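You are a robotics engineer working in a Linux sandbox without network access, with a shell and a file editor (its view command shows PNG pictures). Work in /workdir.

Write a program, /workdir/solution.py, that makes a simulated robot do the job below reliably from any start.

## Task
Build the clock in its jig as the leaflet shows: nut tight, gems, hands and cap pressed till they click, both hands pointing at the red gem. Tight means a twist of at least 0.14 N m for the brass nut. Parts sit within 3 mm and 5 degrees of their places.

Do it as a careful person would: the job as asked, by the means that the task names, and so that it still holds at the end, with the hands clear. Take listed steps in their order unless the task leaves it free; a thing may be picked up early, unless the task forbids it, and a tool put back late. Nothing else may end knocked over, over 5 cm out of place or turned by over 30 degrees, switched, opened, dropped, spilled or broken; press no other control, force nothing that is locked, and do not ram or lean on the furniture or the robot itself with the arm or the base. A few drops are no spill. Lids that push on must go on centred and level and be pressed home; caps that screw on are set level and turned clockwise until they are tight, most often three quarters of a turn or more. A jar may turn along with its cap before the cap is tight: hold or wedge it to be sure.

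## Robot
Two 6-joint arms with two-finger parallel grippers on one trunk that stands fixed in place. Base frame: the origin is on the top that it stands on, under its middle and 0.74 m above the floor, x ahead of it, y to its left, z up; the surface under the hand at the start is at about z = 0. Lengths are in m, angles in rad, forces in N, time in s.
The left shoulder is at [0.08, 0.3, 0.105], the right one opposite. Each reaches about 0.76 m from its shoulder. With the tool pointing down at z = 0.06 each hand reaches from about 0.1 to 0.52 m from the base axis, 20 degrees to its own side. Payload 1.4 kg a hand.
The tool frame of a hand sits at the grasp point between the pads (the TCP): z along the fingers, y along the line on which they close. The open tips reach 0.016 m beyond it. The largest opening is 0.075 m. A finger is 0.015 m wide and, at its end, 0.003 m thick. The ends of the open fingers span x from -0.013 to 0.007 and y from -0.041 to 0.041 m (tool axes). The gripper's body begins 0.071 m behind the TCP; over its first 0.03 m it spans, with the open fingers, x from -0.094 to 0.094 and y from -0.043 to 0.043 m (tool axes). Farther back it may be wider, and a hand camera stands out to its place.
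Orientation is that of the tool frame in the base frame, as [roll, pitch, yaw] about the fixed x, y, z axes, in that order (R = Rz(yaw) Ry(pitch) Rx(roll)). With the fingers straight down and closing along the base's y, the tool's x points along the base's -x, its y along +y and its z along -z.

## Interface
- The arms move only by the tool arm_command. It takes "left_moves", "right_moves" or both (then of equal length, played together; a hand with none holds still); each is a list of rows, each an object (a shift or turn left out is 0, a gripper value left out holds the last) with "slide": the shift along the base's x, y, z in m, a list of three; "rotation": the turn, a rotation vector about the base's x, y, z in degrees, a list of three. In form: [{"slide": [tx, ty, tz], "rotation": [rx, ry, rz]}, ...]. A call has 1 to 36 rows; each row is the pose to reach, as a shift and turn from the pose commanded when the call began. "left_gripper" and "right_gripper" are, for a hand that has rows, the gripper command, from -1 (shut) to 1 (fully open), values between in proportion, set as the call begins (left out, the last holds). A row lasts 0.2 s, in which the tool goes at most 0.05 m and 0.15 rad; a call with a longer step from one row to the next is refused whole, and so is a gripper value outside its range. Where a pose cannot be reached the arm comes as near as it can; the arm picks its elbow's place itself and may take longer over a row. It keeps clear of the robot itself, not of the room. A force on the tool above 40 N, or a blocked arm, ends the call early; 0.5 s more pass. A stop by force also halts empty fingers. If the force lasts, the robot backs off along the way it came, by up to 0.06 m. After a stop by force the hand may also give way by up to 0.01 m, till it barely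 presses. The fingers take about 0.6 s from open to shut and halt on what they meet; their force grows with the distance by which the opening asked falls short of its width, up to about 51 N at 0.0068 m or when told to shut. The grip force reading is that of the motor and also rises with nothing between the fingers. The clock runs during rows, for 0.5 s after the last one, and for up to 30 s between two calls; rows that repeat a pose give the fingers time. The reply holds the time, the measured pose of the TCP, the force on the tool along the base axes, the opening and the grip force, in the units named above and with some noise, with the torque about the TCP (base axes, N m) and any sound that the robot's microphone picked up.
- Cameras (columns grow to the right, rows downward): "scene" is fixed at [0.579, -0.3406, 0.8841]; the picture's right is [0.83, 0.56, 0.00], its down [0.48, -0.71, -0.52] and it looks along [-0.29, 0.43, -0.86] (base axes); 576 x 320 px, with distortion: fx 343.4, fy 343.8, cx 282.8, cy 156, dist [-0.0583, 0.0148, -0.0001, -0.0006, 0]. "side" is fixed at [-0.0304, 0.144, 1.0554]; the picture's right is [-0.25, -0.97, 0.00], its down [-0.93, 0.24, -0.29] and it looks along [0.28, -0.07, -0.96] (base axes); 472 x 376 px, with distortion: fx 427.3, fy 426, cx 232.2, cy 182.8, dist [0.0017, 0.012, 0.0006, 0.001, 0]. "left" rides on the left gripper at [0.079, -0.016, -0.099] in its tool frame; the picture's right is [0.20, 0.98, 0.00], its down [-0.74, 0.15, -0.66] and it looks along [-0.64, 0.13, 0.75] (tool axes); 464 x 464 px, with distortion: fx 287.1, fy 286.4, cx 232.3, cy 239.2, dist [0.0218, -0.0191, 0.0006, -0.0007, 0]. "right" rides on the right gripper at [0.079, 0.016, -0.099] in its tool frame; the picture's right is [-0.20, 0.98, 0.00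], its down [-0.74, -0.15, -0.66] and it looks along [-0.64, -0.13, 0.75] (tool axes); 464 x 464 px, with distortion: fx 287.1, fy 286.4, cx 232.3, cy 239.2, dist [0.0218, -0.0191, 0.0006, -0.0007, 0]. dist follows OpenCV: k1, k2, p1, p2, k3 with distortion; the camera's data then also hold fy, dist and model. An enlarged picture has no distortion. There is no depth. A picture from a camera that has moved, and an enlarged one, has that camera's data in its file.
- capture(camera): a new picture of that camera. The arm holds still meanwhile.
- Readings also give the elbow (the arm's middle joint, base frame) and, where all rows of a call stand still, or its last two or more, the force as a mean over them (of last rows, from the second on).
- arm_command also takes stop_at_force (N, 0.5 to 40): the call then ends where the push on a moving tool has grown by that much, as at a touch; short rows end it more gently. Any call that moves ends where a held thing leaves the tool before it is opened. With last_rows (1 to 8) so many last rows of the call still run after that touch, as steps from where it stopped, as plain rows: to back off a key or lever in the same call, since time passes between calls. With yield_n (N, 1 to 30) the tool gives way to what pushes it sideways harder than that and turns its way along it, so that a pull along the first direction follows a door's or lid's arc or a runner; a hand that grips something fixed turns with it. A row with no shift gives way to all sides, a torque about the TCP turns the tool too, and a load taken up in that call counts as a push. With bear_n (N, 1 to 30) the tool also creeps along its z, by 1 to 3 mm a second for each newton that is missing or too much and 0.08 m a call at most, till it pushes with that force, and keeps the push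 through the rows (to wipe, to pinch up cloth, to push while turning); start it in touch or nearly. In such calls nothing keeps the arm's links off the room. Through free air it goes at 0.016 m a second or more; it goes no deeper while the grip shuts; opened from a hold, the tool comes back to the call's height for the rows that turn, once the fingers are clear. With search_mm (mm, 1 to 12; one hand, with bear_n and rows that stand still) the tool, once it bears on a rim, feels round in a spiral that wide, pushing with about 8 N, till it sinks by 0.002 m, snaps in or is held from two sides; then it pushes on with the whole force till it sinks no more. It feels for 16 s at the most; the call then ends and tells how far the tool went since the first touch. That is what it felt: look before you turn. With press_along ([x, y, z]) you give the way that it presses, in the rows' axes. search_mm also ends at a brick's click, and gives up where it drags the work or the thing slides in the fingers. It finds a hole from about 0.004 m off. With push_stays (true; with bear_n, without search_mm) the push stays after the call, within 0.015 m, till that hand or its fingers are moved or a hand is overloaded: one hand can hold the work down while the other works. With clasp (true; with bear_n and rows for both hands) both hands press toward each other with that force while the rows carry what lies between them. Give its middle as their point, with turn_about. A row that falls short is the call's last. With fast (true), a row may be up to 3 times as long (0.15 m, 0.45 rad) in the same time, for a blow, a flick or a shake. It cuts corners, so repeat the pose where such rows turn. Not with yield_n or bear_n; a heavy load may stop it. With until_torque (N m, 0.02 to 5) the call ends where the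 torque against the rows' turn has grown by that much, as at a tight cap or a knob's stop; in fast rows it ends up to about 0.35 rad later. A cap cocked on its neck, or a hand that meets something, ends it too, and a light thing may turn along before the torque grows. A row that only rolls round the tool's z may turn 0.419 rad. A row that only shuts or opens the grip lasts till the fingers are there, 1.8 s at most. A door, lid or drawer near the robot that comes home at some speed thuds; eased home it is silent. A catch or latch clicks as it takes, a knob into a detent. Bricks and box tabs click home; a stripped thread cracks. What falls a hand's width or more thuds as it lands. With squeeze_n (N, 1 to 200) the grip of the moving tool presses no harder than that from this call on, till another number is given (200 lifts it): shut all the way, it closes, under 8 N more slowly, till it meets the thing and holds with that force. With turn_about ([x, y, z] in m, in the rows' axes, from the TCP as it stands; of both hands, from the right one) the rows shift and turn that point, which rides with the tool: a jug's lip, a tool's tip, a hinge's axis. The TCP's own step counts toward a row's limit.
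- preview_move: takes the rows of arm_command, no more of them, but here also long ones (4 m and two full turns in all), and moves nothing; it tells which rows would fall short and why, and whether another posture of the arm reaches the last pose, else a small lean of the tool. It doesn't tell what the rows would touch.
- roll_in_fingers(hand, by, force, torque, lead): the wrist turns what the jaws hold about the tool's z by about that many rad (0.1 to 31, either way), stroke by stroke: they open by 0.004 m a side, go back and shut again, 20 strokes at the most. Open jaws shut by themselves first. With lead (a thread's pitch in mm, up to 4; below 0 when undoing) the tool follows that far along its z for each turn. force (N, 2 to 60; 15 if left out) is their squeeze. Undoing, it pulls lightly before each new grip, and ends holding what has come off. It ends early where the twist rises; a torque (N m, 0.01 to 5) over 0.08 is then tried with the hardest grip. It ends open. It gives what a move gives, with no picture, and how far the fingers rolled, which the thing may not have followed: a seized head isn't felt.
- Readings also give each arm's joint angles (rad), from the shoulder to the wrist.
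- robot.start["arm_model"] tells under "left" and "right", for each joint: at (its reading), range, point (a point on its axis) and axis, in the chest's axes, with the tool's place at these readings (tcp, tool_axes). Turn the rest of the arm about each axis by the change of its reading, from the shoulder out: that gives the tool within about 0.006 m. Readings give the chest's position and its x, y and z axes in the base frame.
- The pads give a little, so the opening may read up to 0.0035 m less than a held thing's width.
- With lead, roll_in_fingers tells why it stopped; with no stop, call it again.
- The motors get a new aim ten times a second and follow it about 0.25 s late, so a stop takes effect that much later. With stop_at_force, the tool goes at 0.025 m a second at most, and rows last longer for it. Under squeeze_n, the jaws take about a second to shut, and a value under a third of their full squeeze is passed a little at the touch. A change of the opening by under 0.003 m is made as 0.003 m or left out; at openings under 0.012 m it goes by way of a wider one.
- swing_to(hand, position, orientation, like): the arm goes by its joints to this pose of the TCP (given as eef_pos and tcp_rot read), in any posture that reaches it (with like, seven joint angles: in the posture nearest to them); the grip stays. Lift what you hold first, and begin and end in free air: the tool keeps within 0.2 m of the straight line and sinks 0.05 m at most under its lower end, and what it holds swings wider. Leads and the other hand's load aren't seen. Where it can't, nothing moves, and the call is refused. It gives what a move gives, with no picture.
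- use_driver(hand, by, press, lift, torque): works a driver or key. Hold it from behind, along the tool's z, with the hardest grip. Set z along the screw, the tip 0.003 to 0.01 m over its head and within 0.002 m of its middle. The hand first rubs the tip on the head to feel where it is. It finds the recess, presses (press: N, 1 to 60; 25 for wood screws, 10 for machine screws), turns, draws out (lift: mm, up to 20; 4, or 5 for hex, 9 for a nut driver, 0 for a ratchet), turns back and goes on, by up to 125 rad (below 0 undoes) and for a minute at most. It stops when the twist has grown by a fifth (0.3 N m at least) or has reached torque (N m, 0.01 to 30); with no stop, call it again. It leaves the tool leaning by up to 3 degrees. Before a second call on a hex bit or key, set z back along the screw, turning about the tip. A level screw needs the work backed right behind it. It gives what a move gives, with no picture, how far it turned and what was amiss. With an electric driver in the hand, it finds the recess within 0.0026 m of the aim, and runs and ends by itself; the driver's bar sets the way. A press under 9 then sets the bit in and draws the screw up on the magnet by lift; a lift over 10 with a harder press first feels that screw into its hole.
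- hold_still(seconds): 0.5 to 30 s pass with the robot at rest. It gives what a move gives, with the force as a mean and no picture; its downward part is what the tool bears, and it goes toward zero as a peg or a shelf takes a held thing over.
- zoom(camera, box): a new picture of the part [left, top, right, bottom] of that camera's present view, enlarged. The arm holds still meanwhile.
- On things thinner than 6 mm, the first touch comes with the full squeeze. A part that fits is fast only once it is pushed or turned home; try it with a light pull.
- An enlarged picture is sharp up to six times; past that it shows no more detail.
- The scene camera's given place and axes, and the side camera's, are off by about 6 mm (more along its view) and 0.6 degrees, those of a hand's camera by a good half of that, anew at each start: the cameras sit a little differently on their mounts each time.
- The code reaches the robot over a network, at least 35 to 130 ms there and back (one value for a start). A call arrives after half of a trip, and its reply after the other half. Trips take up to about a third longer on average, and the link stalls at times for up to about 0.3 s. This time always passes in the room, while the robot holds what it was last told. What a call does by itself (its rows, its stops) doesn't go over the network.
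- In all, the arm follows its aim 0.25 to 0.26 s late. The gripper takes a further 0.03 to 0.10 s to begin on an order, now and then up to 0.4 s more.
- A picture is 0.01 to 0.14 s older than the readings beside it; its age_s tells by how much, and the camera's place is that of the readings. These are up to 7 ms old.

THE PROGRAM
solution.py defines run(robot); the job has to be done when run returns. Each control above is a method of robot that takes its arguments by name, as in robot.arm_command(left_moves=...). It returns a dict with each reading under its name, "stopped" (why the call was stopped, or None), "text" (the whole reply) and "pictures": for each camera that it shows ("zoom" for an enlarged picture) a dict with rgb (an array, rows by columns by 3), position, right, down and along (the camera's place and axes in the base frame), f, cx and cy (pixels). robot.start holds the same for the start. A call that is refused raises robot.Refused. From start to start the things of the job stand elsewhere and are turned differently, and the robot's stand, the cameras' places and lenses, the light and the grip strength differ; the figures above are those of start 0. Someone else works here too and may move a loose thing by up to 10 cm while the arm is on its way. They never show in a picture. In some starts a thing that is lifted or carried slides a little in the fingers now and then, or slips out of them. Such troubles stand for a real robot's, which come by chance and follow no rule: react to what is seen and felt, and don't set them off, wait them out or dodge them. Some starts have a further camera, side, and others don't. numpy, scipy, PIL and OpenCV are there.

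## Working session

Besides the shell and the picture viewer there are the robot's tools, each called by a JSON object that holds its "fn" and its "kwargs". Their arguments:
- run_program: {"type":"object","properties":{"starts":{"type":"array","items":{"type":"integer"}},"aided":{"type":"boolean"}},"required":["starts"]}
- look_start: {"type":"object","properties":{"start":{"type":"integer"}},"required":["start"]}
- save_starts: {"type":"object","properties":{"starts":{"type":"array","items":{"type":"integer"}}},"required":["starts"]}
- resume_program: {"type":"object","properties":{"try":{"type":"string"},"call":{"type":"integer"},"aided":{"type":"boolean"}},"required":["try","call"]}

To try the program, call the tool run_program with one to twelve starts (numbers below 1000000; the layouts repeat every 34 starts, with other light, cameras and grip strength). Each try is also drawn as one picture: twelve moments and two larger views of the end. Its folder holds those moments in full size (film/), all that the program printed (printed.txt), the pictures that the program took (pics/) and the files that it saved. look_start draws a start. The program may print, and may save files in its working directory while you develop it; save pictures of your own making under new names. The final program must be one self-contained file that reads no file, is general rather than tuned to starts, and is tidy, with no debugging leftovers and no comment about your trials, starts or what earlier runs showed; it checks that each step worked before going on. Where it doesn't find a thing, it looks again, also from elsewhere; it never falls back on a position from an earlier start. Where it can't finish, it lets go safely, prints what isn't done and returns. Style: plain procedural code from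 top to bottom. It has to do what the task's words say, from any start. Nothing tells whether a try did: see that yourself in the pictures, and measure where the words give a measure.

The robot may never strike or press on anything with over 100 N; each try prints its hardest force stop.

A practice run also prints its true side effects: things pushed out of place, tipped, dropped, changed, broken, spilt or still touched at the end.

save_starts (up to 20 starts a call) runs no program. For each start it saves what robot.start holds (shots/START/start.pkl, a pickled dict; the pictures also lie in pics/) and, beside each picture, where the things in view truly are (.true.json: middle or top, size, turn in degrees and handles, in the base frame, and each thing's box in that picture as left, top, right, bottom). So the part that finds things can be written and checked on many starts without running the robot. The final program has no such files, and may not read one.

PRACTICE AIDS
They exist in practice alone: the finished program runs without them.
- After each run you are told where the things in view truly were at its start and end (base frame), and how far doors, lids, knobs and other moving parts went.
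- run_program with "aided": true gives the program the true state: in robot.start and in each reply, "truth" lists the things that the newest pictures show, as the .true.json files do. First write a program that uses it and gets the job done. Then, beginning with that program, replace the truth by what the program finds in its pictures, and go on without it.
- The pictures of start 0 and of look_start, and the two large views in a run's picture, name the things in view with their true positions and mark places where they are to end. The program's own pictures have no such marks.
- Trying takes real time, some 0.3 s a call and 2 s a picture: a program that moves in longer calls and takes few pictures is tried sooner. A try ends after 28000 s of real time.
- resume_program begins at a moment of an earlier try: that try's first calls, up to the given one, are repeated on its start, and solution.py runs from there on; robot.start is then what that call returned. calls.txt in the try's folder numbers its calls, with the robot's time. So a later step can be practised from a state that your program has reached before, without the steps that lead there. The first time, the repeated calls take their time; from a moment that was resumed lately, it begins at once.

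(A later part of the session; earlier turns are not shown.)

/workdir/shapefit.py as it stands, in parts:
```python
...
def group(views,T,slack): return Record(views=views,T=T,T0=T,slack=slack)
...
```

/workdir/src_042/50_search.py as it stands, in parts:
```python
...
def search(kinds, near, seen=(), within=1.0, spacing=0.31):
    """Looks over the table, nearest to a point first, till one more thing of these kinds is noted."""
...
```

```bash
cd /workdir && cat src/15_shapes.py src/16_parts.py; cat dev.py | head -80
```

```text
# ---------------------------------------------------------------- shapes: lists of convex solids and flat marks, in mm

def solid(colour, points):
    points = np.asarray(points, float) * MM
    planes = ConvexHull(points).equations
    return Record(colour=colour, points=points, planes=planes[np.unique(planes.round(5), axis=0, return_index=True)[1]])


def mark(colour, outline, z):
    """A flat patch that faces up. Its outline runs anticlockwise."""
    return Record(colour=colour, points=np.c_[np.asarray(outline)[:, :2], np.full(len(outline), z)] * MM, planes=None)


def lathe(colour, *rings, at=(0, 0)):
    return solid(colour, np.concatenate([circle(radius, z, 32) + [*at, 0] for radius, z in rings]))


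def spot(colour, radius, z, at=(0, 0)):
    return mark(colour, circle(radius) + [*at, 0], z)


def oblong(x0, x1, y0, y1, corner=0.0):
    middles = ((x1 - corner, y1 - corner), (x0 + corner, y1 - corner), (x0 + corner, y0 + corner), (x1 - corner, y0 + corner))
    return np.array([(x + corner * np.cos(a), y + corner * np.sin(a)) for i, (x, y) in enumerate(middles)
                     for a in (i + np.linspace(0, 1, 5 if corner else 1)) * np.pi / 2])


def prism(colour, outline, bottom, top):
    return solid(colour, [(x, y, z) for z in (bottom, top) for x, y in outline])


def mosaic(colour, inside, z, cell=2.8):
    """The patch of the dial's tiles whose middles pass the test inside(radius, angle)."""
    x, y = np.meshgrid(*2 * [(np.arange(68) - 33.5) * cell])
    tiles = np.kron(inside(np.hypot(x, y), np.arctan2(y, x)), np.ones((6, 6))).astype(np.uint8)
    outline = max(cv2.findContours(tiles, cv2.RETR_EXTERNAL, cv2.CHAIN_APPROX_SIMPLE)[0], key=len)[::-1, 0]
    return mark(colour, (np.round((outline + 0.5) / 6) - 34) * cell, z)


def gripper_shape(gap):
    """The two finger tips, the two finger roots and the body, in the tool frame."""
    def section(z, x0, x1, y0, y1):
        return [(x, gap / 2 / MM + y, z) for x in (x0, x1) for y in (y0, y1)]
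    knee = section(-11.3, -28, 7, 0.65, 7.7)
    parts = (section(16, -6, 6.5, 0, 3) + knee, knee + section(-58, 7.5, 7.6, 3.9, 27) + section(-35, -53.6, -53, 3.4, 13) + section(-58, -53.6, -53, 3.4, 13))
    return [solid("black", np.array(part) * [1, side, 1]) for part in parts for side in (1, -1)] + [prism(None, oblong(-94, 8, -72, 72), -100, -56)]


def gem_shape(colour):
    return [lathe("brass", (1.3, -4), (2.5, -2), (2.4, 0)), lathe("brass", (7.4, 0), (8, 0.6), (8, 8)),
            lathe(colour, (7.5, 8), (6.5, 10.7), (4, 13.2))]


def hand_shape(colour, bore, *half_blade):
    return [lathe(colour, (7, 0), (7, 8)), prism(colour, [*half_blade, *[(x, -y) for x, y in half_blade]], 1.3, 3.2), spot(None, bore, 8)]


BASE_TOP, TRAY_TOP, BOARD_TOP, POST_TOP, PEDESTAL_TOP = np.array([40, 12, 8, 18, 30]) * MM
GEM_RING, PEG_RADIUS, DIAL_RADIUS = np.array([76, 50, 95]) * MM
TRAY_HOLES = [(x, y, 12) for x in (-40, 0, 40) for y in (-60, -20, 20, 60)]
HALF_POCKET = [(24.5, 27.5), (8, 27.5), (8, 47.7), (-20, 47.7), (-20, 27.5), (-36.6, 27.5)]

SHAPES = {
    "base": [prism("pine", oblong(-94, 94, -94, 94), 4, 14), prism("oak", oblong(-75, 75, -75, 75, 12), 14, 39.3),
             mark(None, oblong(-75, 75, -75, 75, 12), 40), mark(None, HALF_POCKET + [(x, -y) for x, y in HALF_POCKET[::-1]], 39.5),
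             lathe("brass", (2.2, 40), (2.2, 43), (1.2, 44.5), at=(50, 0)),
             *[prism(None, oblong(76, 91.6, -38, 38) @ turn(UP * k * np.pi / 2)[:2, :2], 14, 25) for k in range(4)]],
    "tray": [prism("pine", oblong(-60, 60, -80, 80, 4), 0, 12), *[spot(None, 2.8, z, (x, y)) for x, y, z in TRAY_HOLES]],
    "board": [prism("pine", oblong(-56, 56, -111, 111), 0, 8)],
    "movement": [prism(None, oblong(-36, 24, -27, 27, 2.6), 0, 16), mark("label", oblong(-32.2, -20, -23.1, 23.1), 16.1),
                 lathe("brass", (4, 16), (4, 33), (3, 34)), lathe("steel", (2.5, 34), (2.5, 41.3), (1.8, 42)), lathe("steel", (1.25, 42), (1.25, 54.5))],
    "dial": [lathe(None, (95, 0), (95, 3.8)), mosaic("white", lambda r, a: r < 87.3, 4), mosaic("navy", lambda r, a: r < 64.4, 4),
             mosaic("yellow", lambda r, a: r < 47 + 10.5 * np.abs(np.sin(6 * a)) ** 1.5, 4),
             mosaic("orange", lambda r, a: r < 29.75 + 11.25 * np.abs(np.cos(6 * a)) ** 0.7, 4), mosaic("brown", lambda r, a: r < 19.4, 4)],
    "rubber washer": [lathe("rubber", (12, 0), (12, 4)), spot(None, 4.6, 4)],
    "steel washer": [lathe(None, (11.1, 0), (11.1, 1.8)), spot("steel", 11.1, 2), spot(None, 4.85, 2)],
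    "nut": [lathe("brass", (10.3, 0), (10.9, 0.6), (10.9, 7.4), (10.3, 8)), spot(None, 4.85, 8)],
    "hour hand": hand_shape("black", 3.4, (6, 2.6), (27.7, 5.7), (42.5, 0.1)),
    "minute hand": hand_shape("pale", 1.3, (6, 2.6), (41, 4), (62.5, 0.1)),
    "cap": [lathe("brass", (6.4, 0), (6.4, 8)), spot(None, 6.4, 8), lathe("purple", (5.8, 8), (5, 10.2), (3.1, 12.3))],
    **{colour + " gem": gem_shape(colour) for colour in ("red", "blue", "green", "pink")},
    "gem": gem_shape("jewel"),
    "pedestal": [lathe(None, (46, 0), (46, 30))],
}
import pickle, time, base64, zlib, traceback
LOG=open('log.txt','w'); REC=open('rec.pkl','wb'); CALLS=[0]; T0=time.time(); T1=[]
def fmt(x):
    if isinstance(x,np.ndarray): return np.round(x,1).tolist() if x.ndim==1 else where(x)
    return round(float(x),2) if isinstance(x,(float,np.floating)) else x
def where(T): return '(%.1f %.1f %.1f y%.1f t%.1f)'%(*T[:3,3]/MM,yaw_of(T)/DEG,tilt_of(T)/DEG)
def log(*a): print('[%d %ds]'%(CALLS[0],time.time()-T0),*[fmt(x) for x in a],file=LOG,flush=True)
def dm(d): return 'r%s s%s'%(np.round(d[:3]/DEG,1).tolist(),np.round(d[3:]/MM,1).tolist())
def slim(r): return {**r,'pictures':{k:{**p,'rgb':None} for k,p in r.get('pictures',{}).items()}}
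plain_call=call
def call(control,**a):
    if CALLS[0]==0 and REC.tell()==0: pickle.dump(robot.start,REC)
    CALLS[0]+=1
    if not T1: T1.append(time.time())
    if time.time()-T1[0]>globals().get('LIMIT',5400): log('TIMEOUT'); raise SystemError('out of real time')
    try: r=plain_call(control,**a)
    except Trouble as e:
        pickle.dump((control,a,str(e)),REC); REC.flush(); log('REFUSED',e); raise
    pickle.dump((control,a,slim(r)),REC); REC.flush()
    extra={k:v for k,v in r.items() if 'cx and cy' not in k and not k.startswith(HANDS+('chest',)) and k not in('text','clock','pictures','truth','arm_model','taken','stops so far') and v is not None}
    for k in r:
        if 'out of reach' in k: extra[k[:20]]=str(r[k])[-70:]
    if extra: log('  >',control,{k:v for k,v in a.items() if 'moves' not in k},extra)
    return r
STATE=('things','fixes','arm_error','mount_error','mount_given','table_colour','opening','lenses','reading','read_pose','trim','holding','fallen','depth_errors','failed_picks','false_sightings','NAME')
NAME={}
def checkpoint(name):
    log('CHECKPOINT',name); NAME['n']=name if name!='resumed' else NAME.get('n'); pickle.dump({k:globals()[k] for k in STATE},open('state_%d.pkl'%CALLS[0],'wb'))
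def resume(r):
    global robot
    robot=r; log('start keys',[k for k in r.start if not k.startswith(HANDS)],r.start.get('clock'))
    st=pickle.loads(zlib.decompress(base64.b64decode(BLOB)))
    key=min(st,key=lambda k:abs(k-r.start.get('clock',k))); s=st[key]
    for k,v in s.items(): globals()[k]=v
    take_readings(r.start); checkpoint('resumed')
def go_on(r):
    resume(r); todo=list(JOB); the('base').fixed=True
    for t in things:
        if t.fixed and t.kind in todo: todo.remove(t.kind)
    try:
        if NAME.get('n')=='nut on': tighten_nut(); checkpoint('nut')
        while todo and todo[0] not in globals().get('UNTIL',()):
            if todo[0] not in globals().get('SKIP',()): do(todo[0]); checkpoint(todo[0])
            todo.pop(0)
    except Trouble as e: log('STOPPED',e); print('stopped',e)
    clear_hands(); print('not done',todo)
plain_run=run
def run(r):
    try: plain_run(r)
    except Exception as e:
        log('CRASH',traceback.format_exc()); print('CRASH',repr(e)[:200],NAME)
```

```bash
cd /workdir && python3 u4.py 042_start62 board 479 -84 1090 1146 | head -30; python3 u4.py 042_start62 minute 479 -84 1090 1146 | head -20; cat src/16_parts.py; grep -h "gap minute\|gap hour\|gap cap" runs/04[12]*/log.txt | awk '{print $4,$(NF-1),$NF}' | grep " 200 " | sort | uniq -c | awk '{printf "%s:%s(%s) ",$2,$4,$1}'
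```

```text
1090 minute hand [0.484, -0.111, 0.022] 179.0 0
1110 minute hand [0.481, -0.112, 0.022] 172.0 0
1112 minute hand [0.484, -0.11, 0.048] 172.0 1
1114 minute hand [0.186, -0.015, 0.031] -161.0 1
1117 minute hand [0.186, -0.015, 0.032] -161.0 3
1118 minute hand [0.187, -0.003, 0.04] -161.0 2
1119 minute hand [0.184, -0.054, 0.034] -163.0 2
1121 minute hand [0.184, -0.054, 0.031] -163.0 1
1122 minute hand [0.184, -0.049, 0.045] -163.0 1
1123 minute hand [0.184, -0.055, 0.034] -164.0 4
1124 minute hand [0.184, -0.054, 0.032] -164.0 5
1126 minute hand [0.184, -0.054, 0.03] -164.0 3
1127 minute hand [0.187, -0.045, 0.044] -164.0 4
1128 minute hand [0.153, 0.008, 0.032] -170.0 7
1130 minute hand [0.152, 0.007, 0.022] -171.0 3
1132 minute hand [0.153, 0.011, 0.042] -171.0 3
1133 minute hand [0.15, -0.035, 0.031] -173.0 3
1135 minute hand [0.15, -0.035, 0.028] -173.0 3
1136 minute hand [0.151, -0.029, 0.047] -173.0 3
1137 minute hand [0.177, 0.04, 0.036] -158.0 1

def gripper_shape(gap):
    """The two finger tips, the two finger roots and the body, in the tool frame."""
    def section(z, x0, x1, y0, y1):
        return [(x, gap / 2 / MM + y, z) for x in (x0, x1) for y in (y0, y1)]
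    knee = section(-11.3, -28, 7, 0.65, 7.7)
    parts = (section(16, -6, 6.5, 0, 3) + knee, knee + section(-58, 7.5, 7.6, 3.9, 27) + section(-35, -53.6, -53, 3.4, 13) + section(-58, -53.6, -53, 3.4, 13))
    return [solid("black", np.array(part) * [1, side, 1]) for part in parts for side in (1, -1)] + [prism(None, oblong(-94, 8, -72, 72), -100, -56)]


def gem_shape(colour):
    return [lathe("brass", (1.3, -4), (2.5, -2), (2.4, 0)), lathe("brass", (7.4, 0), (8, 0.6), (8, 8)),
            lathe(colour, (7.5, 8), (6.5, 10.7), (4, 13.2))]


def hand_shape(colour, bore, *half_blade):
    return [lathe(colour, (7, 0), (7, 8)), prism(colour, [*half_blade, *[(x, -y) for x, y in half_blade]], 1.3, 3.2), spot(None, bore, 8)]


BASE_TOP, TRAY_TOP, BOARD_TOP, POST_TOP, PEDESTAL_TOP = np.array([40, 12, 8, 18, 30]) * MM
GEM_RING, PEG_RADIUS, DIAL_RADIUS = np.array([76, 50, 95]) * MM
TRAY_HOLES = [(x, y, 12) for x in (-40, 0, 40) for y in (-60, -20, 20, 60)]
HALF_POCKET = [(24.5, 27.5), (8, 27.5), (8, 47.7), (-20, 47.7), (-20, 27.5), (-36.6, 27.5)]

SHAPES = {
    "base": [prism("pine", oblong(-94, 94, -94, 94), 4, 14), prism("oak", oblong(-75, 75, -75, 75, 12), 14, 39.3),
             mark(None, oblong(-75, 75, -75, 75, 12), 40), mark(None, HALF_POCKET + [(x, -y) for x, y in HALF_POCKET[::-1]], 39.5),
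             lathe("brass", (2.2, 40), (2.2, 43), (1.2, 44.5), at=(50, 0)),
             *[prism(None, oblong(76, 91.6, -38, 38) @ turn(UP * k * np.pi / 2)[:2, :2], 14, 25) for k in range(4)]],
    "tray": [prism("pine", oblong(-60, 60, -80, 80, 4), 0, 12), *[spot(None, 2.8, z, (x, y)) for x, y, z in TRAY_HOLES]],
    "board": [prism("pine", oblong(-56, 56, -111, 111), 0, 8)],
    "movement": [prism(None, oblong(-36, 24, -27, 27, 2.6), 0, 16), mark("label", oblong(-32.2, -20, -23.1, 23.1), 16.1),
                 lathe("brass", (4, 16), (4, 33), (3, 34)), lathe("steel", (2.5, 34), (2.5, 41.3), (1.8, 42)), lathe("steel", (1.25, 42), (1.25, 54.5))],
    "dial": [lathe(None, (95, 0), (95, 3.8)), mosaic("white", lambda r, a: r < 87.3, 4), mosaic("navy", lambda r, a: r < 64.4, 4),
             mosaic("yellow", lambda r, a: r < 47 + 10.5 * np.abs(np.sin(6 * a)) ** 1.5, 4),
             mosaic("orange", lambda r, a: r < 29.75 + 11.25 * np.abs(np.cos(6 * a)) ** 0.7, 4), mosaic("brown", lambda r, a: r < 19.4, 4)],
    "rubber washer": [lathe("rubber", (12, 0), (12, 4)), spot(None, 4.6, 4)],
    "steel washer": [lathe(None, (11.1, 0), (11.1, 1.8)), spot("steel", 11.1, 2), spot(None, 4.85, 2)],
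    "nut": [lathe("brass", (10.3, 0), (10.9, 0.6), (10.9, 7.4), (10.3, 8)), spot(None, 4.85, 8)],
    "hour hand": hand_shape("black", 3.4, (6, 2.6), (27.7, 5.7), (42.5, 0.1)),
    "minute hand": hand_shape("pale", 1.3, (6, 2.6), (41, 4), (62.5, 0.1)),
    "cap": [lathe("brass", (6.4, 0), (6.4, 8)), spot(None, 6.4, 8), lathe("purple", (5.8, 8), (5, 10.2), (3.1, 12.3))],
    **{colour + " gem": gem_shape(colour) for colour in ("red", "blue", "green", "pink")},
    "gem": gem_shape("jewel"),
    "pedestal": [lathe(None, (46, 0), (46, 30))],
}
cap:11.5(2) cap:11.6(1) cap:11.7(2) cap:11.8(9) cap:11.9(4) cap:12.0(6) cap:13.2(1) hour:11.8(1) hour:12.0(1) hour:12.3(1) hour:12.5(1) hour:12.6(5) hour:12.7(7) hour:12.8(2) hour:12.9(2) minute:11.9(1) minute:12.0(1) minute:12.3(1) minute:12.5(4) minute:12.6(3) minute:12.7(7) minute:12.8(2) minute:12.9(4) minute:13.0(4) 
```

```bash
cd /workdir && cat > c5.py <<'E'
import re,glob,sys
for f in sorted(glob.glob('runs/04[012]_*/log.txt')):
    L=open(f).read().split('\n'); out=[]
    for i,l in enumerate(L):
        m=re.search(r'gap (minute hand|hour hand|cap) 200 ([\d.]+)',l)
        if m:
            g7=re.search(r' 7 ([\d.]+)',L[i-1]); ih=[x for x in L[i+1:i+3] if 'in hand' in x]
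            pl=[x for x in L[max(0,i-8):i] if ' plan ' in x]
            z=re.search(r'\(\S+ \S+ (\S+) ',pl[-1]).group(1) if pl else '?'
            out.append('%s z%s g%s/%s in%s'%(m.group(1)[0],z,g7 and g7.group(1),m.group(2),ih[0].split(',')[-1].strip(' ]') if ih else '-'))
    if out: print(f[5:16],' | '.join(out))
E
python3 c5.py
```

```text
040_start35 h z18.0 g13.3/12.6 in16.0 | h z? g13.6/12.6 in16.5 | h z? g13.6/12.6 in15.1 | h z? g13.6/12.6 in15.5 | h z? g13.6/12.9 in15.2 | h z? g13.6/12.6 in15.7 | h z? g13.6/12.6 in15.5 | h z? g13.6/12.6 in15.3 | h z? g13.6/12.9 in14.5 | h z? g13.6/12.6 in15.2 | h z? g13.6/12.6 in15.6 | h z? g13.6/12.6 in16.7 | h z? g13.6/12.9 in15.8 | h z? g13.6/12.6 in15.0 | h z? g13.6/12.6 in15.9 | h z? g13.6/12.6 in15.7 | h z? g13.6/12.9 in16.3 | h z? g13.6/12.6 in15.7 | h z? g13.6/12.9 in16.1 | h z? g13.6/12.6 in15.2 | h z? g13.6/12.6 in15.4 | h z? g13.6/12.6 in15.0 | h z? g13.6/12.9 in16.0 | h z? g13.6/12.6 in14.5 | h z? g13.6/12.6 in16.4 | h z? g13.6/12.6 in16.3 | h z? g13.3/12.9 in15.7 | h z? g13.6/12.6 in14.5 | h z? g13.6/12.9 in14.9 | h z? g13.6/12.6 in15.1 | h z? g13.6/12.6 in15.3 | h z? g13.6/12.6 in15.0 | h z? g13.6/12.6 in16.8 | h z? g13.6/12.9 in14.5 | h z? g13.6/12.6 in15.1 | h z? g13.6/12.6 in16.0 | h z? g13.6/12.9 in16.4 | h z? g13.6/12.6 in15.3 | h z? g13.6/12.6 in16.2 | h z? g13.6/12.6 in16.5 | h z? g13.6/12.6 in16.9 | h z? g13.6/12.6 in15.5 | h z? g13.6/12.6 in15.5 | h z? g13.6/12.9 in15.5 | h z? g13.6/12.9 in15.8 | h z? g13.6/12.6 in15.7 | h z? g13.6/12.9 in15.9 | h z? g13.6/12.9 in15.0 | h z? g13.6/12.9 in15.4 | h z? g13.6/12.6 in16.2 | h z? g13.3/12.6 in14.5 | h z? g13.6/12.9 in15.1 | h z? g13.6/12.9 in15.5 | h z? g13.3/12.6 in18.6 | h z? g13.6/12.6 in15.7 | h z? g13.6/12.6 in16.4 | h z? g13.6/12.6 in15.8 | h z? g13.6/12.6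 in16.4 | h z? g13.6/12.6 in15.5 | h z? g13.6/12.6 in15.6
040_start36 h z18.0 g13.6/12.6 in14.8 | m z18.0 g13.6/12.6 in15.0 | m z? g13.4/13.0 in14.0 | m z? g13.4/12.8 in14.1 | m z? g13.4/12.6 in14.0 | m z? g13.6/12.8 in14.1 | m z? g13.4/12.6 in14.5 | m z? g13.6/12.8 in14.3 | m z? g13.2/12.8 in14.5 | m z? g13.4/12.6 in14.0 | m z? g13.6/12.6 in14.4 | m z? g13.2/12.8 in14.1 | m z? g13.4/12.6 in14.9 | m z? g13.6/12.8 in14.0 | m z? g13.2/12.8 in14.2 | m z? g13.6/12.6 in14.2 | m z? g13.2/12.8 in14.0 | m z? g13.6/12.8 in14.2 | m z? g13.4/12.6 in14.0 | m z? g13.4/12.8 in14.0 | m z? g13.2/12.6 in14.2 | m z? g13.4/12.8 in14.1 | m z? g13.6/12.6 in14.3 | m z? g13.6/12.6 in14.8 | m z? g13.4/12.8 in14.0 | m z? g13.6/13.0 in14.0 | m z? g13.4/12.6 in14.3 | m z? g13.2/12.6 in14.1 | m z? g13.4/12.8 in14.0 | m z? g13.2/12.6 in14.0 | m z? g13.6/12.6 in14.3 | m z? g13.2/12.8 in14.1 | m z? g13.6/12.8 in14.2 | m z? g13.6/12.6 in14.0 | m z? g13.4/12.6 in14.2 | m z? g13.6/12.8 in14.1 | m z? g13.4/12.8 in14.3 | m z? g13.6/12.8 in13.9 | m z? g13.4/12.8 in14.4 | m z? g13.6/12.6 in13.9 | m z? g13.6/12.8 in14.1 | m z? g13.2/12.8 in14.0 | m z? g13.6/12.6 in14.7 | m z? g13.4/12.6 in14.2 | m z? g13.6/12.8 in14.1 | m z? g13.6/12.8 in14.0 | m z? g13.2/12.8 in14.0 | m z? g13.4/12.6 in14.1 | m z? g13.6/12.8 in14.2 | m z? g13.4/12.6 in14.1 | m z? g13.4/12.6 in14.2 | m z? g13.2/12.8 in14.1 | m z? g13.4/12.6 in14.4 | m z? g13.4/12.6 in13.9 | m z? g13.2/12.6 in14.1 | m z? g13.6/13.0 in14.0 | m z? g13.4/12.8 in14.3 | m z? g13.4/12.6 in14.0 | m z? g13.2/12.8 in14.3 | m z? g13.6/12.6 in14.1 | m z? g13.4/12.6 in14.2
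040_start39 h z18.0 g13.6/12.8 in13.7 | m z18.0 g13.6/12.4 in14.8 | c z0.1 g12.4/12.0 in14.2 | c z12.1 g12.4/11.6 in12.2
040_start40 h z18.0 g13.6/12.6 in11.7 | m z18.0 g12.5/11.8 in17.8 | c z0.0 g12.5/11.8 in12.5
040_start42 h z18.0 g13.3/12.4 in13.7 | m z18.0 g13.5/12.8 in11.9 | c z0.2 g12.4/11.9 in14.9
040_start46 h z18.0 g13.2/12.8 in14.9 | h z? g13.4/12.8 in14.9 | h z? g13.2/12.5 in14.9 | h z? g13.4/12.8 in14.3 | h z? g13.4/12.8 in15.0 | h z? g13.4/12.5 in15.8 | h z? g13.4/12.8 in14.7 | h z? g13.4/12.5 in14.2 | h z? g13.4/12.8 in13.9 | h z? g13.2/12.8 in14.0 | h z? g13.4/12.8 in14.3 | h z? g13.4/12.5 in14.4 | h z? g13.4/12.8 in14.6 | h z? g13.6/13.0 in14.4 | h z? g13.4/12.8 in14.6 | h z? g13.4/12.5 in14.1 | h z? g13.4/12.8 in14.6 | h z? g13.6/12.8 in14.9 | h z? g13.6/12.8 in14.4 | h z? g13.6/13.0 in14.2 | h z? g13.2/12.5 in14.6 | h z? g13.4/12.8 in14.1 | h z? g13.6/12.8 in14.5 | h z? g13.2/12.5 in16.7 | h z? g13.4/12.5 in14.9 | h z? g13.4/12.8 in15.7 | h z? g13.6/12.8 in14.9 | h z? g13.4/12.5 in15.5 | h z? g13.4/12.8 in14.8 | h z? g13.4/12.5 in14.6 | h z? g13.4/12.8 in15.4 | h z? g13.6/12.8 in14.7 | h z? g13.4/12.8 in14.4 | h z? g13.2/12.5 in15.8 | h z? g13.4/12.5 in15.0 | h z? g13.4/12.8 in14.8 | h z? g13.6/12.8 in14.7 | h z? g13.4/12.8 in14.3 | h z? g13.4/12.5 in14.9 | h z? g13.4/12.5 in14.4 | h z? g13.6/12.8 in14.5 | h z? g13.2/12.5 in14.8 | h z? g13.4/12.5 in15.0 | h z? g13.6/12.8 in15.0 | h z? g13.4/12.8 in14.9 | h z? g13.4/12.8 in14.3 | h z? g13.2/12.5 in14.4 | h z? g13.6/12.8 in15.0 | h z? g13.4/12.5 in14.7 | h z? g12.5/12.1 in14.4 | h z? g12.5/12.1 in14.1 | h z? g12.8/11.9 in14.5 | h z? g12.5/12.1 in14.9 | h z? g13.2/12.3 in14.7 | h z? g12.8/11.9 in16.1 | h z? g12.8/12.1 in14.5 | h z? g13.0/12.3 in14.4 | h z? g12.8/12.1 in15.8 | h z? g12.8/12.1 in15.0
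040_start51 h z18.0 g13.6/13.0 in11.9 | m z18.0 g13.3/12.8 in16.0 | c z0.0 g12.5/11.9 in12.6
040_start54 h z18.0 g13.4/13.0 in16.0 | h z? g13.4/13.0 in15.3 | h z? g13.4/13.0 in15.8 | h z? g13.4/13.0 in15.4 | h z? g13.4/13.0 in15.9 | h z? g13.2/13.0 in15.7 | h z? g13.4/13.0 in16.5 | h z? g13.4/13.0 in14.6 | h z? g13.4/13.0 in14.3 | h z? g13.4/13.0 in15.5 | h z? g13.4/13.0 in14.6 | h z? g13.4/13.0 in16.2 | h z? g13.4/13.0 in16.9 | h z? g13.4/13.0 in15.9 | h z? g13.4/13.0 in16.0 | h z? g13.4/13.0 in16.6 | h z? g13.4/13.0 in16.3 | h z? g13.4/13.0 in15.2 | h z? g13.4/13.0 in16.0 | h z? g13.4/13.0 in16.7 | h z? g13.4/13.0 in15.6 | h z? g13.2/12.8 in15.7 | h z? g13.4/13.0 in16.9 | h z? g13.0/12.8 in15.9 | h z? g13.2/13.0 in15.5 | h z? g13.4/13.0 in17.2 | h z? g13.4/13.0 in15.6 | h z? g13.4/13.0 in15.9 | h z? g13.4/13.0 in16.2 | h z? g13.4/13.0 in15.5 | h z? g13.4/13.0 in14.7 | h z? g13.4/13.0 in15.6 | h z? g12.8/12.3 in15.8 | h z? g13.0/12.5 in16.4 | h z? g13.0/12.3 in16.5 | h z? g13.0/12.3 in14.7 | h z? g13.2/12.5 in15.3 | h z? g13.6/13.0 in15.7 | h z? g13.2/12.8 in16.6 | h z? g13.4/13.0 in16.2 | h z? g13.4/13.0 in14.6 | h z? g13.4/13.0 in17.0 | h z? g13.4/13.0 in16.6 | h z? g13.4/13.0 in16.0 | h z? g13.4/13.0 in16.2 | h z? g13.4/13.0 in16.5 | h z? g13.4/13.0 in16.2 | h z? g13.4/13.0 in16.2 | h z? g13.4/13.0 in15.1 | h z? g13.4/13.0 in15.1 | h z? g13.4/13.0 in15.7 | h z? g13.2/12.8 in16.7 | h z? g13.4/12.8 in15.6 | h z? g13.4/13.0 in15.8 | h z? g13.2/13.0 in15.5 | h z? g13.4/12.8 in15.8 | h z? g13.2/12.8 in15.8 | h z? g13.4/13.0 in16.3 | h z? g13.4/13.0 in15.9 | h z? g13.4/13.0 in15.4
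040_start55 h z8.0 g13.6/12.6 in14.4 | m z18.0 g13.1/12.4 in16.3 | m z? g13.1/12.4 in14.1 | m z? g13.1/12.2 in14.1 | m z? g13.1/12.6 in14.5 | m z? g13.1/12.4 in13.8 | m z? g13.1/12.4 in14.4 | m z? g13.1/12.4 in14.3 | m z? g13.1/12.4 in14.1 | m z? g13.1/12.6 in13.9 | m z? g13.1/12.4 in14.2 | m z? g13.1/12.6 in14.0 | m z? g13.1/12.4 in14.2 | m z? g13.3/12.4 in14.1 | m z? g13.1/12.6 in14.3 | m z? g13.1/12.4 in14.4 | m z? g13.1/12.4 in14.1 | m z? g13.3/12.6 in14.3 | m z? g13.3/12.9 in13.9 | m z? g13.6/12.9 in14.0 | m z? g13.3/12.9 in14.0 | m z? g13.3/12.9 in13.8 | m z? g13.3/12.9 in14.0 | m z? g13.6/12.9 in14.1 | m z? g13.3/12.6 in13.9 | m z? g13.6/12.6 in13.9 | m z? g13.6/12.9 in13.6 | m z? g13.3/13.1 in13.9 | m z? g13.6/12.6 in14.2 | m z? g13.3/12.6 in14.1 | m z? g13.6/12.6 in14.3 | m z? g13.6/12.9 in13.8 | m z? g13.6/12.6 in14.0 | m z? g13.6/12.6 in14.5 | m z? g13.6/12.6 in14.7 | m z? g13.3/12.6 in14.0 | m z? g13.6/12.9 in14.0 | m z? g13.3/12.6 in14.1 | m z? g13.6/12.6 in14.3 | m z? g13.6/12.9 in13.9 | m z? g13.3/12.6 in14.0 | m z? g13.6/12.9 in13.9 | m z? g13.6/12.9 in13.9 | m z? g13.6/12.9 in14.0 | m z? g13.6/12.6 in14.1 | m z? g13.6/13.1 in13.9 | m z? g13.3/12.9 in14.0 | m z? g13.3/12.9 in14.2 | m z? g13.6/12.9 in13.8 | m z? g13.6/12.6 in14.0 | m z? g13.1/12.6 in14.4 | m z? g13.6/12.6 in13.9 | m z? g13.6/12.9 in14.0 | m z? g13.3/12.6 in14.0 | m z? g13.6/12.9 in14.2 | m z? g13.3/13.1 in14.0 | m z? g13.6/12.9 in14.0 | m z? g13.3/12.9 in13.9 | m z? g13.6/12.6 in14.3 | m z? g13.6/12.9 in13.9 | m z? g13.3/12.9 in13.9
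040_start56 h z18.0 g13.7/12.5 in12.6 | m z18.0 g13.7/12.5 in14.5 | m z? g13.3/12.5 in14.9 | m z? g13.7/12.5 in14.3 | m z? g13.7/12.5 in14.7 | m z? g13.3/12.5 in14.9 | m z? g13.7/12.5 in14.3 | m z? g13.3/12.5 in14.4 | m z? g13.7/12.9 in13.8 | m z? g13.7/12.5 in14.6 | m z? g13.3/12.9 in14.1 | m z? g13.7/12.9 in14.1 | m z? g13.7/12.5 in14.2 | m z? g13.3/12.9 in14.1 | m z? g13.3/12.5 in14.1 | m z? g13.7/12.5 in14.4 | m z? g13.3/12.9 in14.0 | m z? g13.7/12.5 in14.7 | m z? g13.3/12.9 in14.2 | m z? g13.7/12.5 in14.4 | m z? g13.3/12.5 in14.9 | m z? g13.7/12.5 in14.2 | m z? g13.7/12.5 in14.3 | m z? g13.3/12.5 in14.5 | m z? g13.3/12.5 in14.3 | m z? g13.3/12.5 in14.8 | m z? g13.3/12.5 in14.9 | m z? g13.3/12.5 in14.2 | m z? g13.7/12.5 in15.2 | m z? g13.3/12.5 in14.6 | m z? g13.7/12.5 in14.6 | m z? g13.3/12.5 in14.1 | m z? g13.7/12.5 in14.2 | m z? g13.7/12.5 in15.6 | m z? g13.7/12.5 in14.5 | m z? g13.7/12.5 in14.7 | m z? g13.3/12.9 in14.2 | m z? g13.3/12.5 in15.4 | m z? g13.7/12.5 in14.4 | m z? g13.7/12.5 in14.0 | m z? g13.7/12.5 in14.6 | m z? g13.7/12.5 in14.4 | m z? g13.7/12.9 in14.0 | m z? g13.7/12.5 in15.6 | m z? g13.3/12.5 in14.7 | m z? g13.7/12.5 in14.3 | m z? g13.3/12.5 in14.7 | m z? g13.3/12.5 in14.3 | m z? g13.3/12.9 in14.2 | m z? g13.3/12.5 in14.4 | m z? g13.7/12.5 in15.1 | m z? g13.7/12.5 in14.1 | m z? g13.7/12.5 in15.4 | m z? g13.7/12.5 in14.4 | m z? g13.3/12.5 in15.7 | m z? g13.7/12.5 in15.3 | m z? g13.7/12.5 in14.4 | m z? g13.3/12.5 in14.3 | m z? g13.7/12.5 in14.6 | m z? g13.7/12.5 in14.9 | m z? g13.3/12.5 in15.1
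041_start57 h z18.0 g13.6/12.8 in15.1 | m z18.0 g13.4/12.8 in13.8 | m z0.2 g13.6/12.8 in13.4 | c z8.0 g12.5/11.9 in14.7
041_start74 h z18.0 g13.7/12.5 in12.9 | m z18.1 g13.7/12.5 in13.4 | c z0.0 g12.5/11.8 in12.3
041_start82 h z18.0 g13.0/12.0 in13.3 | h z0.5 g13.5/12.7 in11.9 | m z18.0 g13.5/12.7 in14.7 | m z0.0 g13.5/12.7 in12.9 | c z0.0 g12.5/12.0 in14.4 | c z12.1 g12.5/12.0 in12.9 | c z12.0 g12.5/12.0 in11.9
041_start87 h z18.0 g13.7/12.9 in14.1 | m z18.0 g13.4/12.6 in15.9 | c z0.0 g12.6/11.8 in14.0
042_start10 h z18.0 g13.7/12.6 in15.1 | m z18.0 g13.3/12.6 in16.7 | m z0.2 g13.3/13.0 in13.6 | c z18.0 g12.6/11.9 in10.3 | c z12.0 g12.6/11.5 in12.5
042_start58 h z18.0 g13.5/12.7 in13.8 | h z0.2 g13.5/12.7 in12.7 | m z18.0 g13.7/12.7 in12.6 | m z0.0 g13.7/12.7 in13.8 | c z0.0 g12.7/12.0 in14.7
042_start59 h z18.0 g13.5/12.6 in13.0 | m z18.0 g13.0/12.3 in14.8 | m z0.1 g13.5/13.0 in14.5 | c z0.0 g12.6/12.0 in16.2 | c z12.0 g12.3/11.6 in13.3
042_start60 h z18.0 g12.9/12.3 in13.4 | m z18.0 g13.1/12.5 in14.3 | m z0.2 g13.3/12.9 in12.8 | c z8.0 g12.5/11.8 in13.9 | c z12.0 g12.5/11.8 in11.5
042_start61 h z18.0 g13.7/12.7 in15.5 | h z0.1 g13.4/12.7 in12.4 | m z18.0 g13.7/12.7 in15.8 | m z0.0 g13.5/12.7 in13.5 | c z0.0 g12.6/11.8 in13.9 | c z12.1 g12.5/11.7 in13.6
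042_start62 h z18.0 g13.5/12.6 in12.2 | m z18.0 g12.6/12.0 in10.9
042_start63 h z18.0 g13.6/12.8 in13.9 | m z18.0 g13.4/12.5 in13.9 | m z0.1 g13.2/13.0 in13.8 | c z8.0 g12.8/11.9 in13.5 | c z12.0 g12.3/11.7 in13.2
042_start65 h z18.0 g12.6/11.8 in15.7 | h z0.2 g13.7/12.9 in12.5 | m z18.0 g13.3/12.9 in13.5 | m z0.0 g13.7/12.9 in14.3 | c z8.0 g12.6/11.8 in12.7 | c z12.0 g12.2/11.5 in13.3
042_start66 h z8.0 g13.7/12.6 in11.2 | m z18.0 g12.6/11.9 in17.7 | m z0.4 g13.7/13.0 in12.8 | c z0.0 g12.2/11.9 in12.3
042_start77 h z18.0 g13.4/12.7 in15.7 | h z0.0 g13.4/12.7 in12.3 | m z18.0 g13.4/12.7 in16.7 | m z0.0 g13.7/12.5 in12.6 | c z9.9 g13.9/13.2 in14.2 | c z22.0 g12.5/11.8 in12.2 | c z18.4 g12.5/11.8 in11.0 | c z12.2 g12.7/12.0 in10.8
042_start83 h z18.0 g13.3/12.6 in13.3 | m z18.0 g13.3/12.6 in15.7 | m z0.1 g13.7/12.9 in13.3 | c z0.0 g12.2/11.8 in12.6
```

```bash
cd /workdir && cat src/72_install.py
```

```text
# ---------------------------------------------------------------- setting parts in

PUSH, SEARCH, TRIES, OVER_PIN = 28, 6, 6, 0.083
# Ever wider ways over a seat on which a part is rubbed to find its hole, in mm ahead and to the left.
STROKES = ([], [(4, 0), (-4, 0)], [(4, 2.7), (-4, 2.7), (-4, -2.7), (4, -2.7)])
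# The gap between the finger tips for pressing on a part, and the height of its top, in mm.
TOPS = {"rubber washer": (13, 4), "steel washer": (13, 2), "hour hand": (6, 8), "minute hand": (6, 8), "cap": (0, 12), **dict.fromkeys(GEMS, (0, 13.2))}

flaws = []


def move_jig(change):
    for thing in things:
        if thing.fixed:
            thing.T = change @ thing.T


def check_host(hand, host, least=0.2):
    """Takes the place of the base or the dial anew, as this hand's camera sees it from where it is."""
    view, shape = take(hand), SHAPES[host.kind]
    slack = [0.7 * DEG, 0.7 * DEG, 2 * DEG, 4 * MM, 4 * MM, 2.5 * MM]
    found = fit([view], shape, host.T, slack, 4 * MM)
    if found.quality < 0.5 or np.linalg.norm((found.T - host.T)[:3, 3]) > 3 * MM:
        starts = match(view, shape, [shifted(host.T, z * MM * UP) for z in (-4, 0, 4)], grid([0.014, 0.014, 0], 2 * MM), 2 * MM)
        found = max([found] + [fit([view], shape, T, slack, 2.5 * MM, expected=host.T) for _, T in starts[:2]], key=lambda found: found.quality)
    log("host", host.kind, "q", found.quality, dm(difference(found.T, host.T)))
    if found.quality < least:
        raise Trouble(f"the {hand} camera does not show the {host.kind}")
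    if host.fixed:
        move_jig(found.T @ inverse(host.T))
    host.T = found.T


def seat_of(step, height=0.0):
    return step.host.T @ step.spun @ pose(None, UP * height)


def over_seat(held, step, height):
    """The pose of the tool that holds the part this high over its seat."""
    return seat_of(step, height) @ inverse(held.inside)


def offset_from_seat(held, step):
    return placed(inverse(seat_of(step)), (tool(held.hand) @ held.inside)[:3, 3])


def come_onto(held, step):
    """Comes down to just over where the part enters. The joints keep their aim best on a way that goes on downward."""
    for tries in range(5):
        for above in (9, 6, 3) if tries or offset_from_seat(held, step)[2] < step.entry + 7.5 * MM else (6, 3):
            follow(held.hand, [over_seat(held, step, step.entry + above * MM)], 0.004)
        log("onto", offset_from_seat(held, step) / MM)
        if np.hypot(*offset_from_seat(held, step)[:2]) < (1.1 + 0.2 * tries) * MM:
            return


def line_up(held, step):
    """Brings the part over its seat, looking at both before each move."""
    kind = held.thing.kind
    for looks in range(6):
        check_host(held.hand, step.host)
        if check_grip(held) < 0.45 and "hand" in kind:
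            held.direct = False
            raise Trouble(f"the blade of the {kind} does not show between the fingers")
        if kind not in POINTED:
            step.spun = step.spun @ level((0, 0, 0), yaw_of(inverse(seat_of(step)) @ held.thing.T))
        off, askew = offset_from_seat(held, step), np.linalg.norm(difference(held.thing.T, seat_of(step))[:3])
        log("off", off / MM, askew / DEG)
        if np.hypot(*off[:2]) < 3.5 * MM and askew < (3 + 0.3 * looks) * DEG:
            return
        settle(held.hand, over_seat(held, step, step.entry + 10 * MM), 1.8 * MM, 2 * MM)
    raise Trouble(f"the {kind} could not be lined up")


def crooked(held):
    """Whether the gem sits askew between the pads."""
    return abs(held.inside[1, 2]) > np.sin(4 * DEG) or gap_of(held.hand) > width_of(held.thing.kind) - 0.6 * MM


def gauge_depth(held, step):
    """Stands the gem's stem on the dial beside its hole. The height at which it then shows tells how the camera misjudges distance."""
    hand = held.hand
    inward = -7 * MM * unit((seat_of(step) - step.host.T)[:3, 3] * [1, 1, 0])
    settle(hand, shifted(over_seat(held, step, step.entry + 4 * MM), inward), 1.5 * MM, 2 * MM)
    press(hand, 3)
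    check_host(hand, step.host)
    check_grip(held)
    sight = unit(placed(held.inside, waist(held.thing.kind)) - mount(hand)[:3, 3])
    too_high = np.clip(offset_from_seat(held, step)[2] - step.entry, -5 * MM, 5 * MM)
    log("gauge", hand, offset_from_seat(held, step) / MM, reading[hand + "_contact_force"])
    change = sight * too_high / min(tool(hand)[2, :3] @ sight, -0.6)
    held.inside, held.error = shifted(held.inside, -change), held.error + change
    if not crooked(held):
        depth_errors[hand].append(held.error)
    rise(hand, 5 * MM)


def sink_to(held, step, height, force):
    """Lets the part down till it bears. Where it does so too high it is slid to the middle, and then felt in."""
    press(held.hand, force)
    for tries in range(4):
        log("sunk to", offset_from_seat(held, step) / MM, reading[held.hand + "_contact_force"])
        if not still_held(held):
            break
        if offset_from_seat(held, step)[2] < height + 3.5 * MM:
            return
        if tries == 0:
            rub(held, step, [])
        if tries < 3:
            press(held.hand, force, SEARCH if tries == 1 else None)
    raise Trouble(f"the {held.thing.kind} does not go down to its seat")


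def clicked():
    """Whether the part has clicked home and has not popped out again."""
    heard = " ".join(sounds)
    return max(heard.rfind("snap"), heard.rfind("click")) > heard.rfind("pop")


def lower_movement(held, step):
    sink_to(held, step, 0.0, 6)


def thread_on(held, step, height):
    """Lowers a ring over the shaft to this height, step by step, and looks that it hasn't caught on the way."""
    for at in (step.entry - 2 * MM, step.entry - 7 * MM, step.entry - 12 * MM, height):
        follow(held.hand, [over_seat(held, step, at)], 0.004)
        log("ring", offset_from_seat(held, step) / MM)
    check_grip(held)
    log("ring at", offset_from_seat(held, step) / MM, tilt_of(held.thing.T) / DEG)
    if np.hypot(*offset_from_seat(held, step)[:2]) > 4.5 * MM or tilt_of(held.thing.T) > 15 * DEG:
        held.direct = False
        raise Trouble(f"the {held.thing.kind} does not go over the shaft")


def lower_washer(held, step):
    """From the top of the thread the washer slides down by itself."""
    thread_on(held, step, step.drop)


def lower_nut(held, step):
    thread_on(held, step, 0.014)
    sink_to(held, step, step.drop, 3)


def rub(held, step, stroke):
    """Slides the part along the stroke and to the middle of its seat, under a light push. The arm yields a little before it slides."""
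    ahead = unit(-tool(held.hand)[:3, 0] * [1, 1, 0])
    off = (tool(held.hand) @ held.inside - seat_of(step))[:3, 3] * [1, 1, 0]
    if np.linalg.norm(off) > 5 * MM or not still_held(held):
        raise Trouble(f"the {held.thing.kind} has skidded off its seat")
    way, end = [np.eye(4)], -off - (0 if stroke else 1.5 * MM) * unit(off)
    for place in [(x * ahead + y * np.cross(UP, ahead)) * MM - off for x, y in stroke] + [end] * 3:
        way += between(way[-1], pose(None, place), 1.2 * MM, 1)
    command(held.hand, [difference(T, way[0]) for T in way[1:]], bear_n=5, press_along=[0, 0, -1])
    log("rubbed to", offset_from_seat(held, step) / MM, reading[held.hand + "_contact_force"])


def press_in(held, step):
    """Presses the part till it clicks, rubbing it over its seat while it doesn't. One that is in without a click is left there.

    After the click some push is kept on, or the hand would pull the part out again as it springs back.
    """
    hand, entered = held.hand, max(step.entry - 3.5 * MM, 2.9 * MM)
    press(hand, 5)
    log("touched at", offset_from_seat(held, step) / MM, reading[hand + "_contact_force"])
    for stroke in STROKES:
        if stroke or np.hypot(*offset_from_seat(held, step)[:2]) > 0.9 * MM:
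            rub(held, step, stroke)
        if not clicked() and offset_from_seat(held, step)[2] < max(entered, 7.5 * MM * (stroke is STROKES[-1])):
            press(hand, PUSH)
            log("pressed to", offset_from_seat(held, step) / MM, reading[hand + "_contact_force"])
            press(hand, 7 if clicked() else 1, rows=5)
            log("relaxed to", offset_from_seat(held, step) / MM, reading[hand + "_contact_force"])
        if clicked():
            return
    check_host(hand, step.host)
    check_grip(held)
    log("no click at", offset_from_seat(held, step) / MM)
    on_pin = step.entry > 0.01 and offset_from_seat(held, step)[2] < entered
    if np.linalg.norm(offset_from_seat(held, step) / ([3 * MM, 3 * MM, 1] if on_pin else [1.7 * MM, 1.7 * MM, 5 * MM])) > 1:
        rise(hand, 5 * MM)
        if not clicked():
            raise Trouble(f"the {held.thing.kind} does not find its way in")
        press(hand, 1)


def press_on_top(held, step, force):
    """Pushes the part down with the finger tips, which straddle the shaft where that stands out."""
    hand, (gap, top) = held.hand, TOPS[held.thing.kind]
    R = tool(hand)[:3, :3]
    lowest = [np.clip(-60 * R[2, 0], -5, 5) * MM, 0, 0.016]
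    set_gap(hand, gap * MM)
    for height, allowed in ((0.018, 2 * MM), (0.008, 0.8 * MM)):
        settle(hand, pose(R, seat_of(step, top * MM + height)[:3, 3] - R @ lowest), allowed, 2 * MM)
    press(hand, force)
    log("pressed on top", placed(inverse(seat_of(step)), placed(tool(hand), lowest)) / MM, reading[hand + "_contact_force"])
    press(hand, 1, rows=5)
    rise(hand, 0.03)
    set_gap(hand, open_gap(held.thing.kind))


def lie_on_seat(held, step):
    """Looks how the part lies, in the frame of its seat. None where it isn't about on the seat."""
    hand, kind = held.hand, held.thing.kind
    check_host(hand, step.host)
    view = close_up(hand, seat_of(step)[:3, 3], span_of(kind)[1] + 0.02)
    starts = [seat_of(step, height) for height in (0, 4 * MM)]
    if "hand" in kind:
        turned = [seat_of(step, height * MM) @ level((0, 0, 0), yaw * DEG) for height in (0, 4, 8) for yaw in range(0, 360, 8)]
        starts += [T for _, T in trace(view, kind, turned, 1.6 * MM)[:4]]
    found = max((fit_small(view, kind, T, [5 * DEG] * 3 + [2 * MM, 2 * MM, 3 * MM], 2 * MM) for T in starts), key=lambda found: found.quality)
    lies = inverse(seat_of(step)) @ found.T
    log("lies", kind, lies, found.quality, found.score)
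    return lies if found.quality > 0.45 and np.hypot(*lies[:2, 3]) < 4 * MM else None


def lies_home(held, step):
    lies = lie_on_seat(held, step)
    return lies is not None and abs(lies[2, 3]) < 5.5 * MM and tilt_of(lies) < 9 * DEG


def movement_is_in(held, step):
    """Looks from where the hand is, and in doubt from higher up on either side."""
    return lies_home(held, step) or any(look_from_above(held.hand, seat_of(step)[:3, 3], aside * DEG) and lies_home(held, step) for aside in (40, -40))


def washer_is_down(held, step):
    if lies_home(held, step):
        return True
    press_on_top(held, step, 3)
    return lies_home(held, step)


def nut_is_on(held, step):
    """Feels for the nut on the thread."""
    hand = held.hand
    settle(hand, over_seat(held, step, step.drop), 2 * MM, 2 * MM)
    set_gap(hand, 0.0, 10)
    there = still_held(held)
    set_gap(hand, open_gap("nut"))
    rise(hand, 0.035)
    return there


def has_clicked(held, step):
    for _ in range(2):
        if not clicked() and lies_home(held, step):
            press_on_top(held, step, PUSH)
    log("placed", lies_home(held, step))
    return clicked()


def turn_on_shaft(held, step, lies):
    """Pinches the hub of a clock hand above its blade and turns it toward its place."""
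    hand, R = held.hand, held.inside[:3, :3].T
    grip = pose(R, [0, 0, max(lies[2, 3], 0) + 4.2 * MM] - R @ [0, 0, 0.016])
    first, last = (seat_of(step) @ level((0, 0, 0), np.clip(share * yaw_of(lies), -0.5, 0.5)) @ grip for share in (0.5, -0.5))
    set_gap(hand, open_gap(held.thing.kind))
    settle(hand, shifted(first, 0.012 * UP), 1.5 * MM, 3 * MM)
    settle(hand, first, 1 * MM, 0.9 * MM)
    set_gap(hand, 0.0, 15)
    follow(hand, [last])
    set_gap(hand, open_gap(held.thing.kind))
    rise(hand, 0.03)


def points_at_twelve(held, step):
    """Turns a clock hand that has not clicked yet to the red gem and presses it. After the click it no longer turns."""
    for tries in range(5):
        set_gap(held.hand, 0.05)
        lies = lie_on_seat(held, step)
        if clicked() and lies is not None and abs(yaw_of(lies)) > 5 * DEG:
            flaws.append(f"aiming the {held.thing.kind} at the red gem")
        if clicked() or lies is None:
            break
        if abs(yaw_of(lies)) > (2.5 + 0.5 * tries) * DEG:
            turn_on_shaft(held, step, lies)
        else:
            press_on_top(held, step, PUSH)
    return clicked()


def set_in(held, step, missed):
    """Takes the part to its seat, lets go and checks it. One that slips out over the seat may have dropped into it."""
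    hand, thing = held.hand, held.thing
    way = way_to_set(hand, thing.kind, held.inside, step, room_around(all_but(thing)), 0.01)
    if way is None:
        held.direct = False
        raise Trouble(f"the {thing.kind} cannot reach its seat as it is held")
    step.spun = way.spun
    sounds.clear()
    reach_for(hand, shifted(way.T, (step.entry + 0.010) * UP))
    try:
        line_up(held, step)
        if thing.kind in GEMS and (len(depth_errors[hand]) < 3 or missed or crooked(held)):
            gauge_depth(held, step)
            line_up(held, step)
        come_onto(held, step)
        step.lower(held, step)
    except Trouble as trouble:
        log("TROUBLE in set_in", trouble, still_held(held))
        if still_held(held) and not clicked():
            raise
    let_go(held, max(OVER_PIN - placed(tool(hand), 0.016 * UP)[2], 0.0))
    thing.T = step.host.T @ way.seat
    if not step.is_home(held, step):
        look_for_fallen(thing)
        raise Trouble(f"the {thing.kind} is not home")
    thing.T, thing.fixed = step.host.T @ way.seat, True


def install(kind, step):
    """Sets a part of this kind in a free seat of the step, and tries again where that fails."""
    for attempt in range(TRIES):
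        try:
            if attempt:
                recover(keep=attempt % 2 == 1)
            return set_in(holding["left"] or holding["right"] or fetch(kind, step), step, attempt > 0)
        except Trouble as trouble:
            print(f"{kind}: {trouble}")
            log("TROUBLE", kind, trouble)
    raise Trouble(f"the {kind} could not be set in")
```

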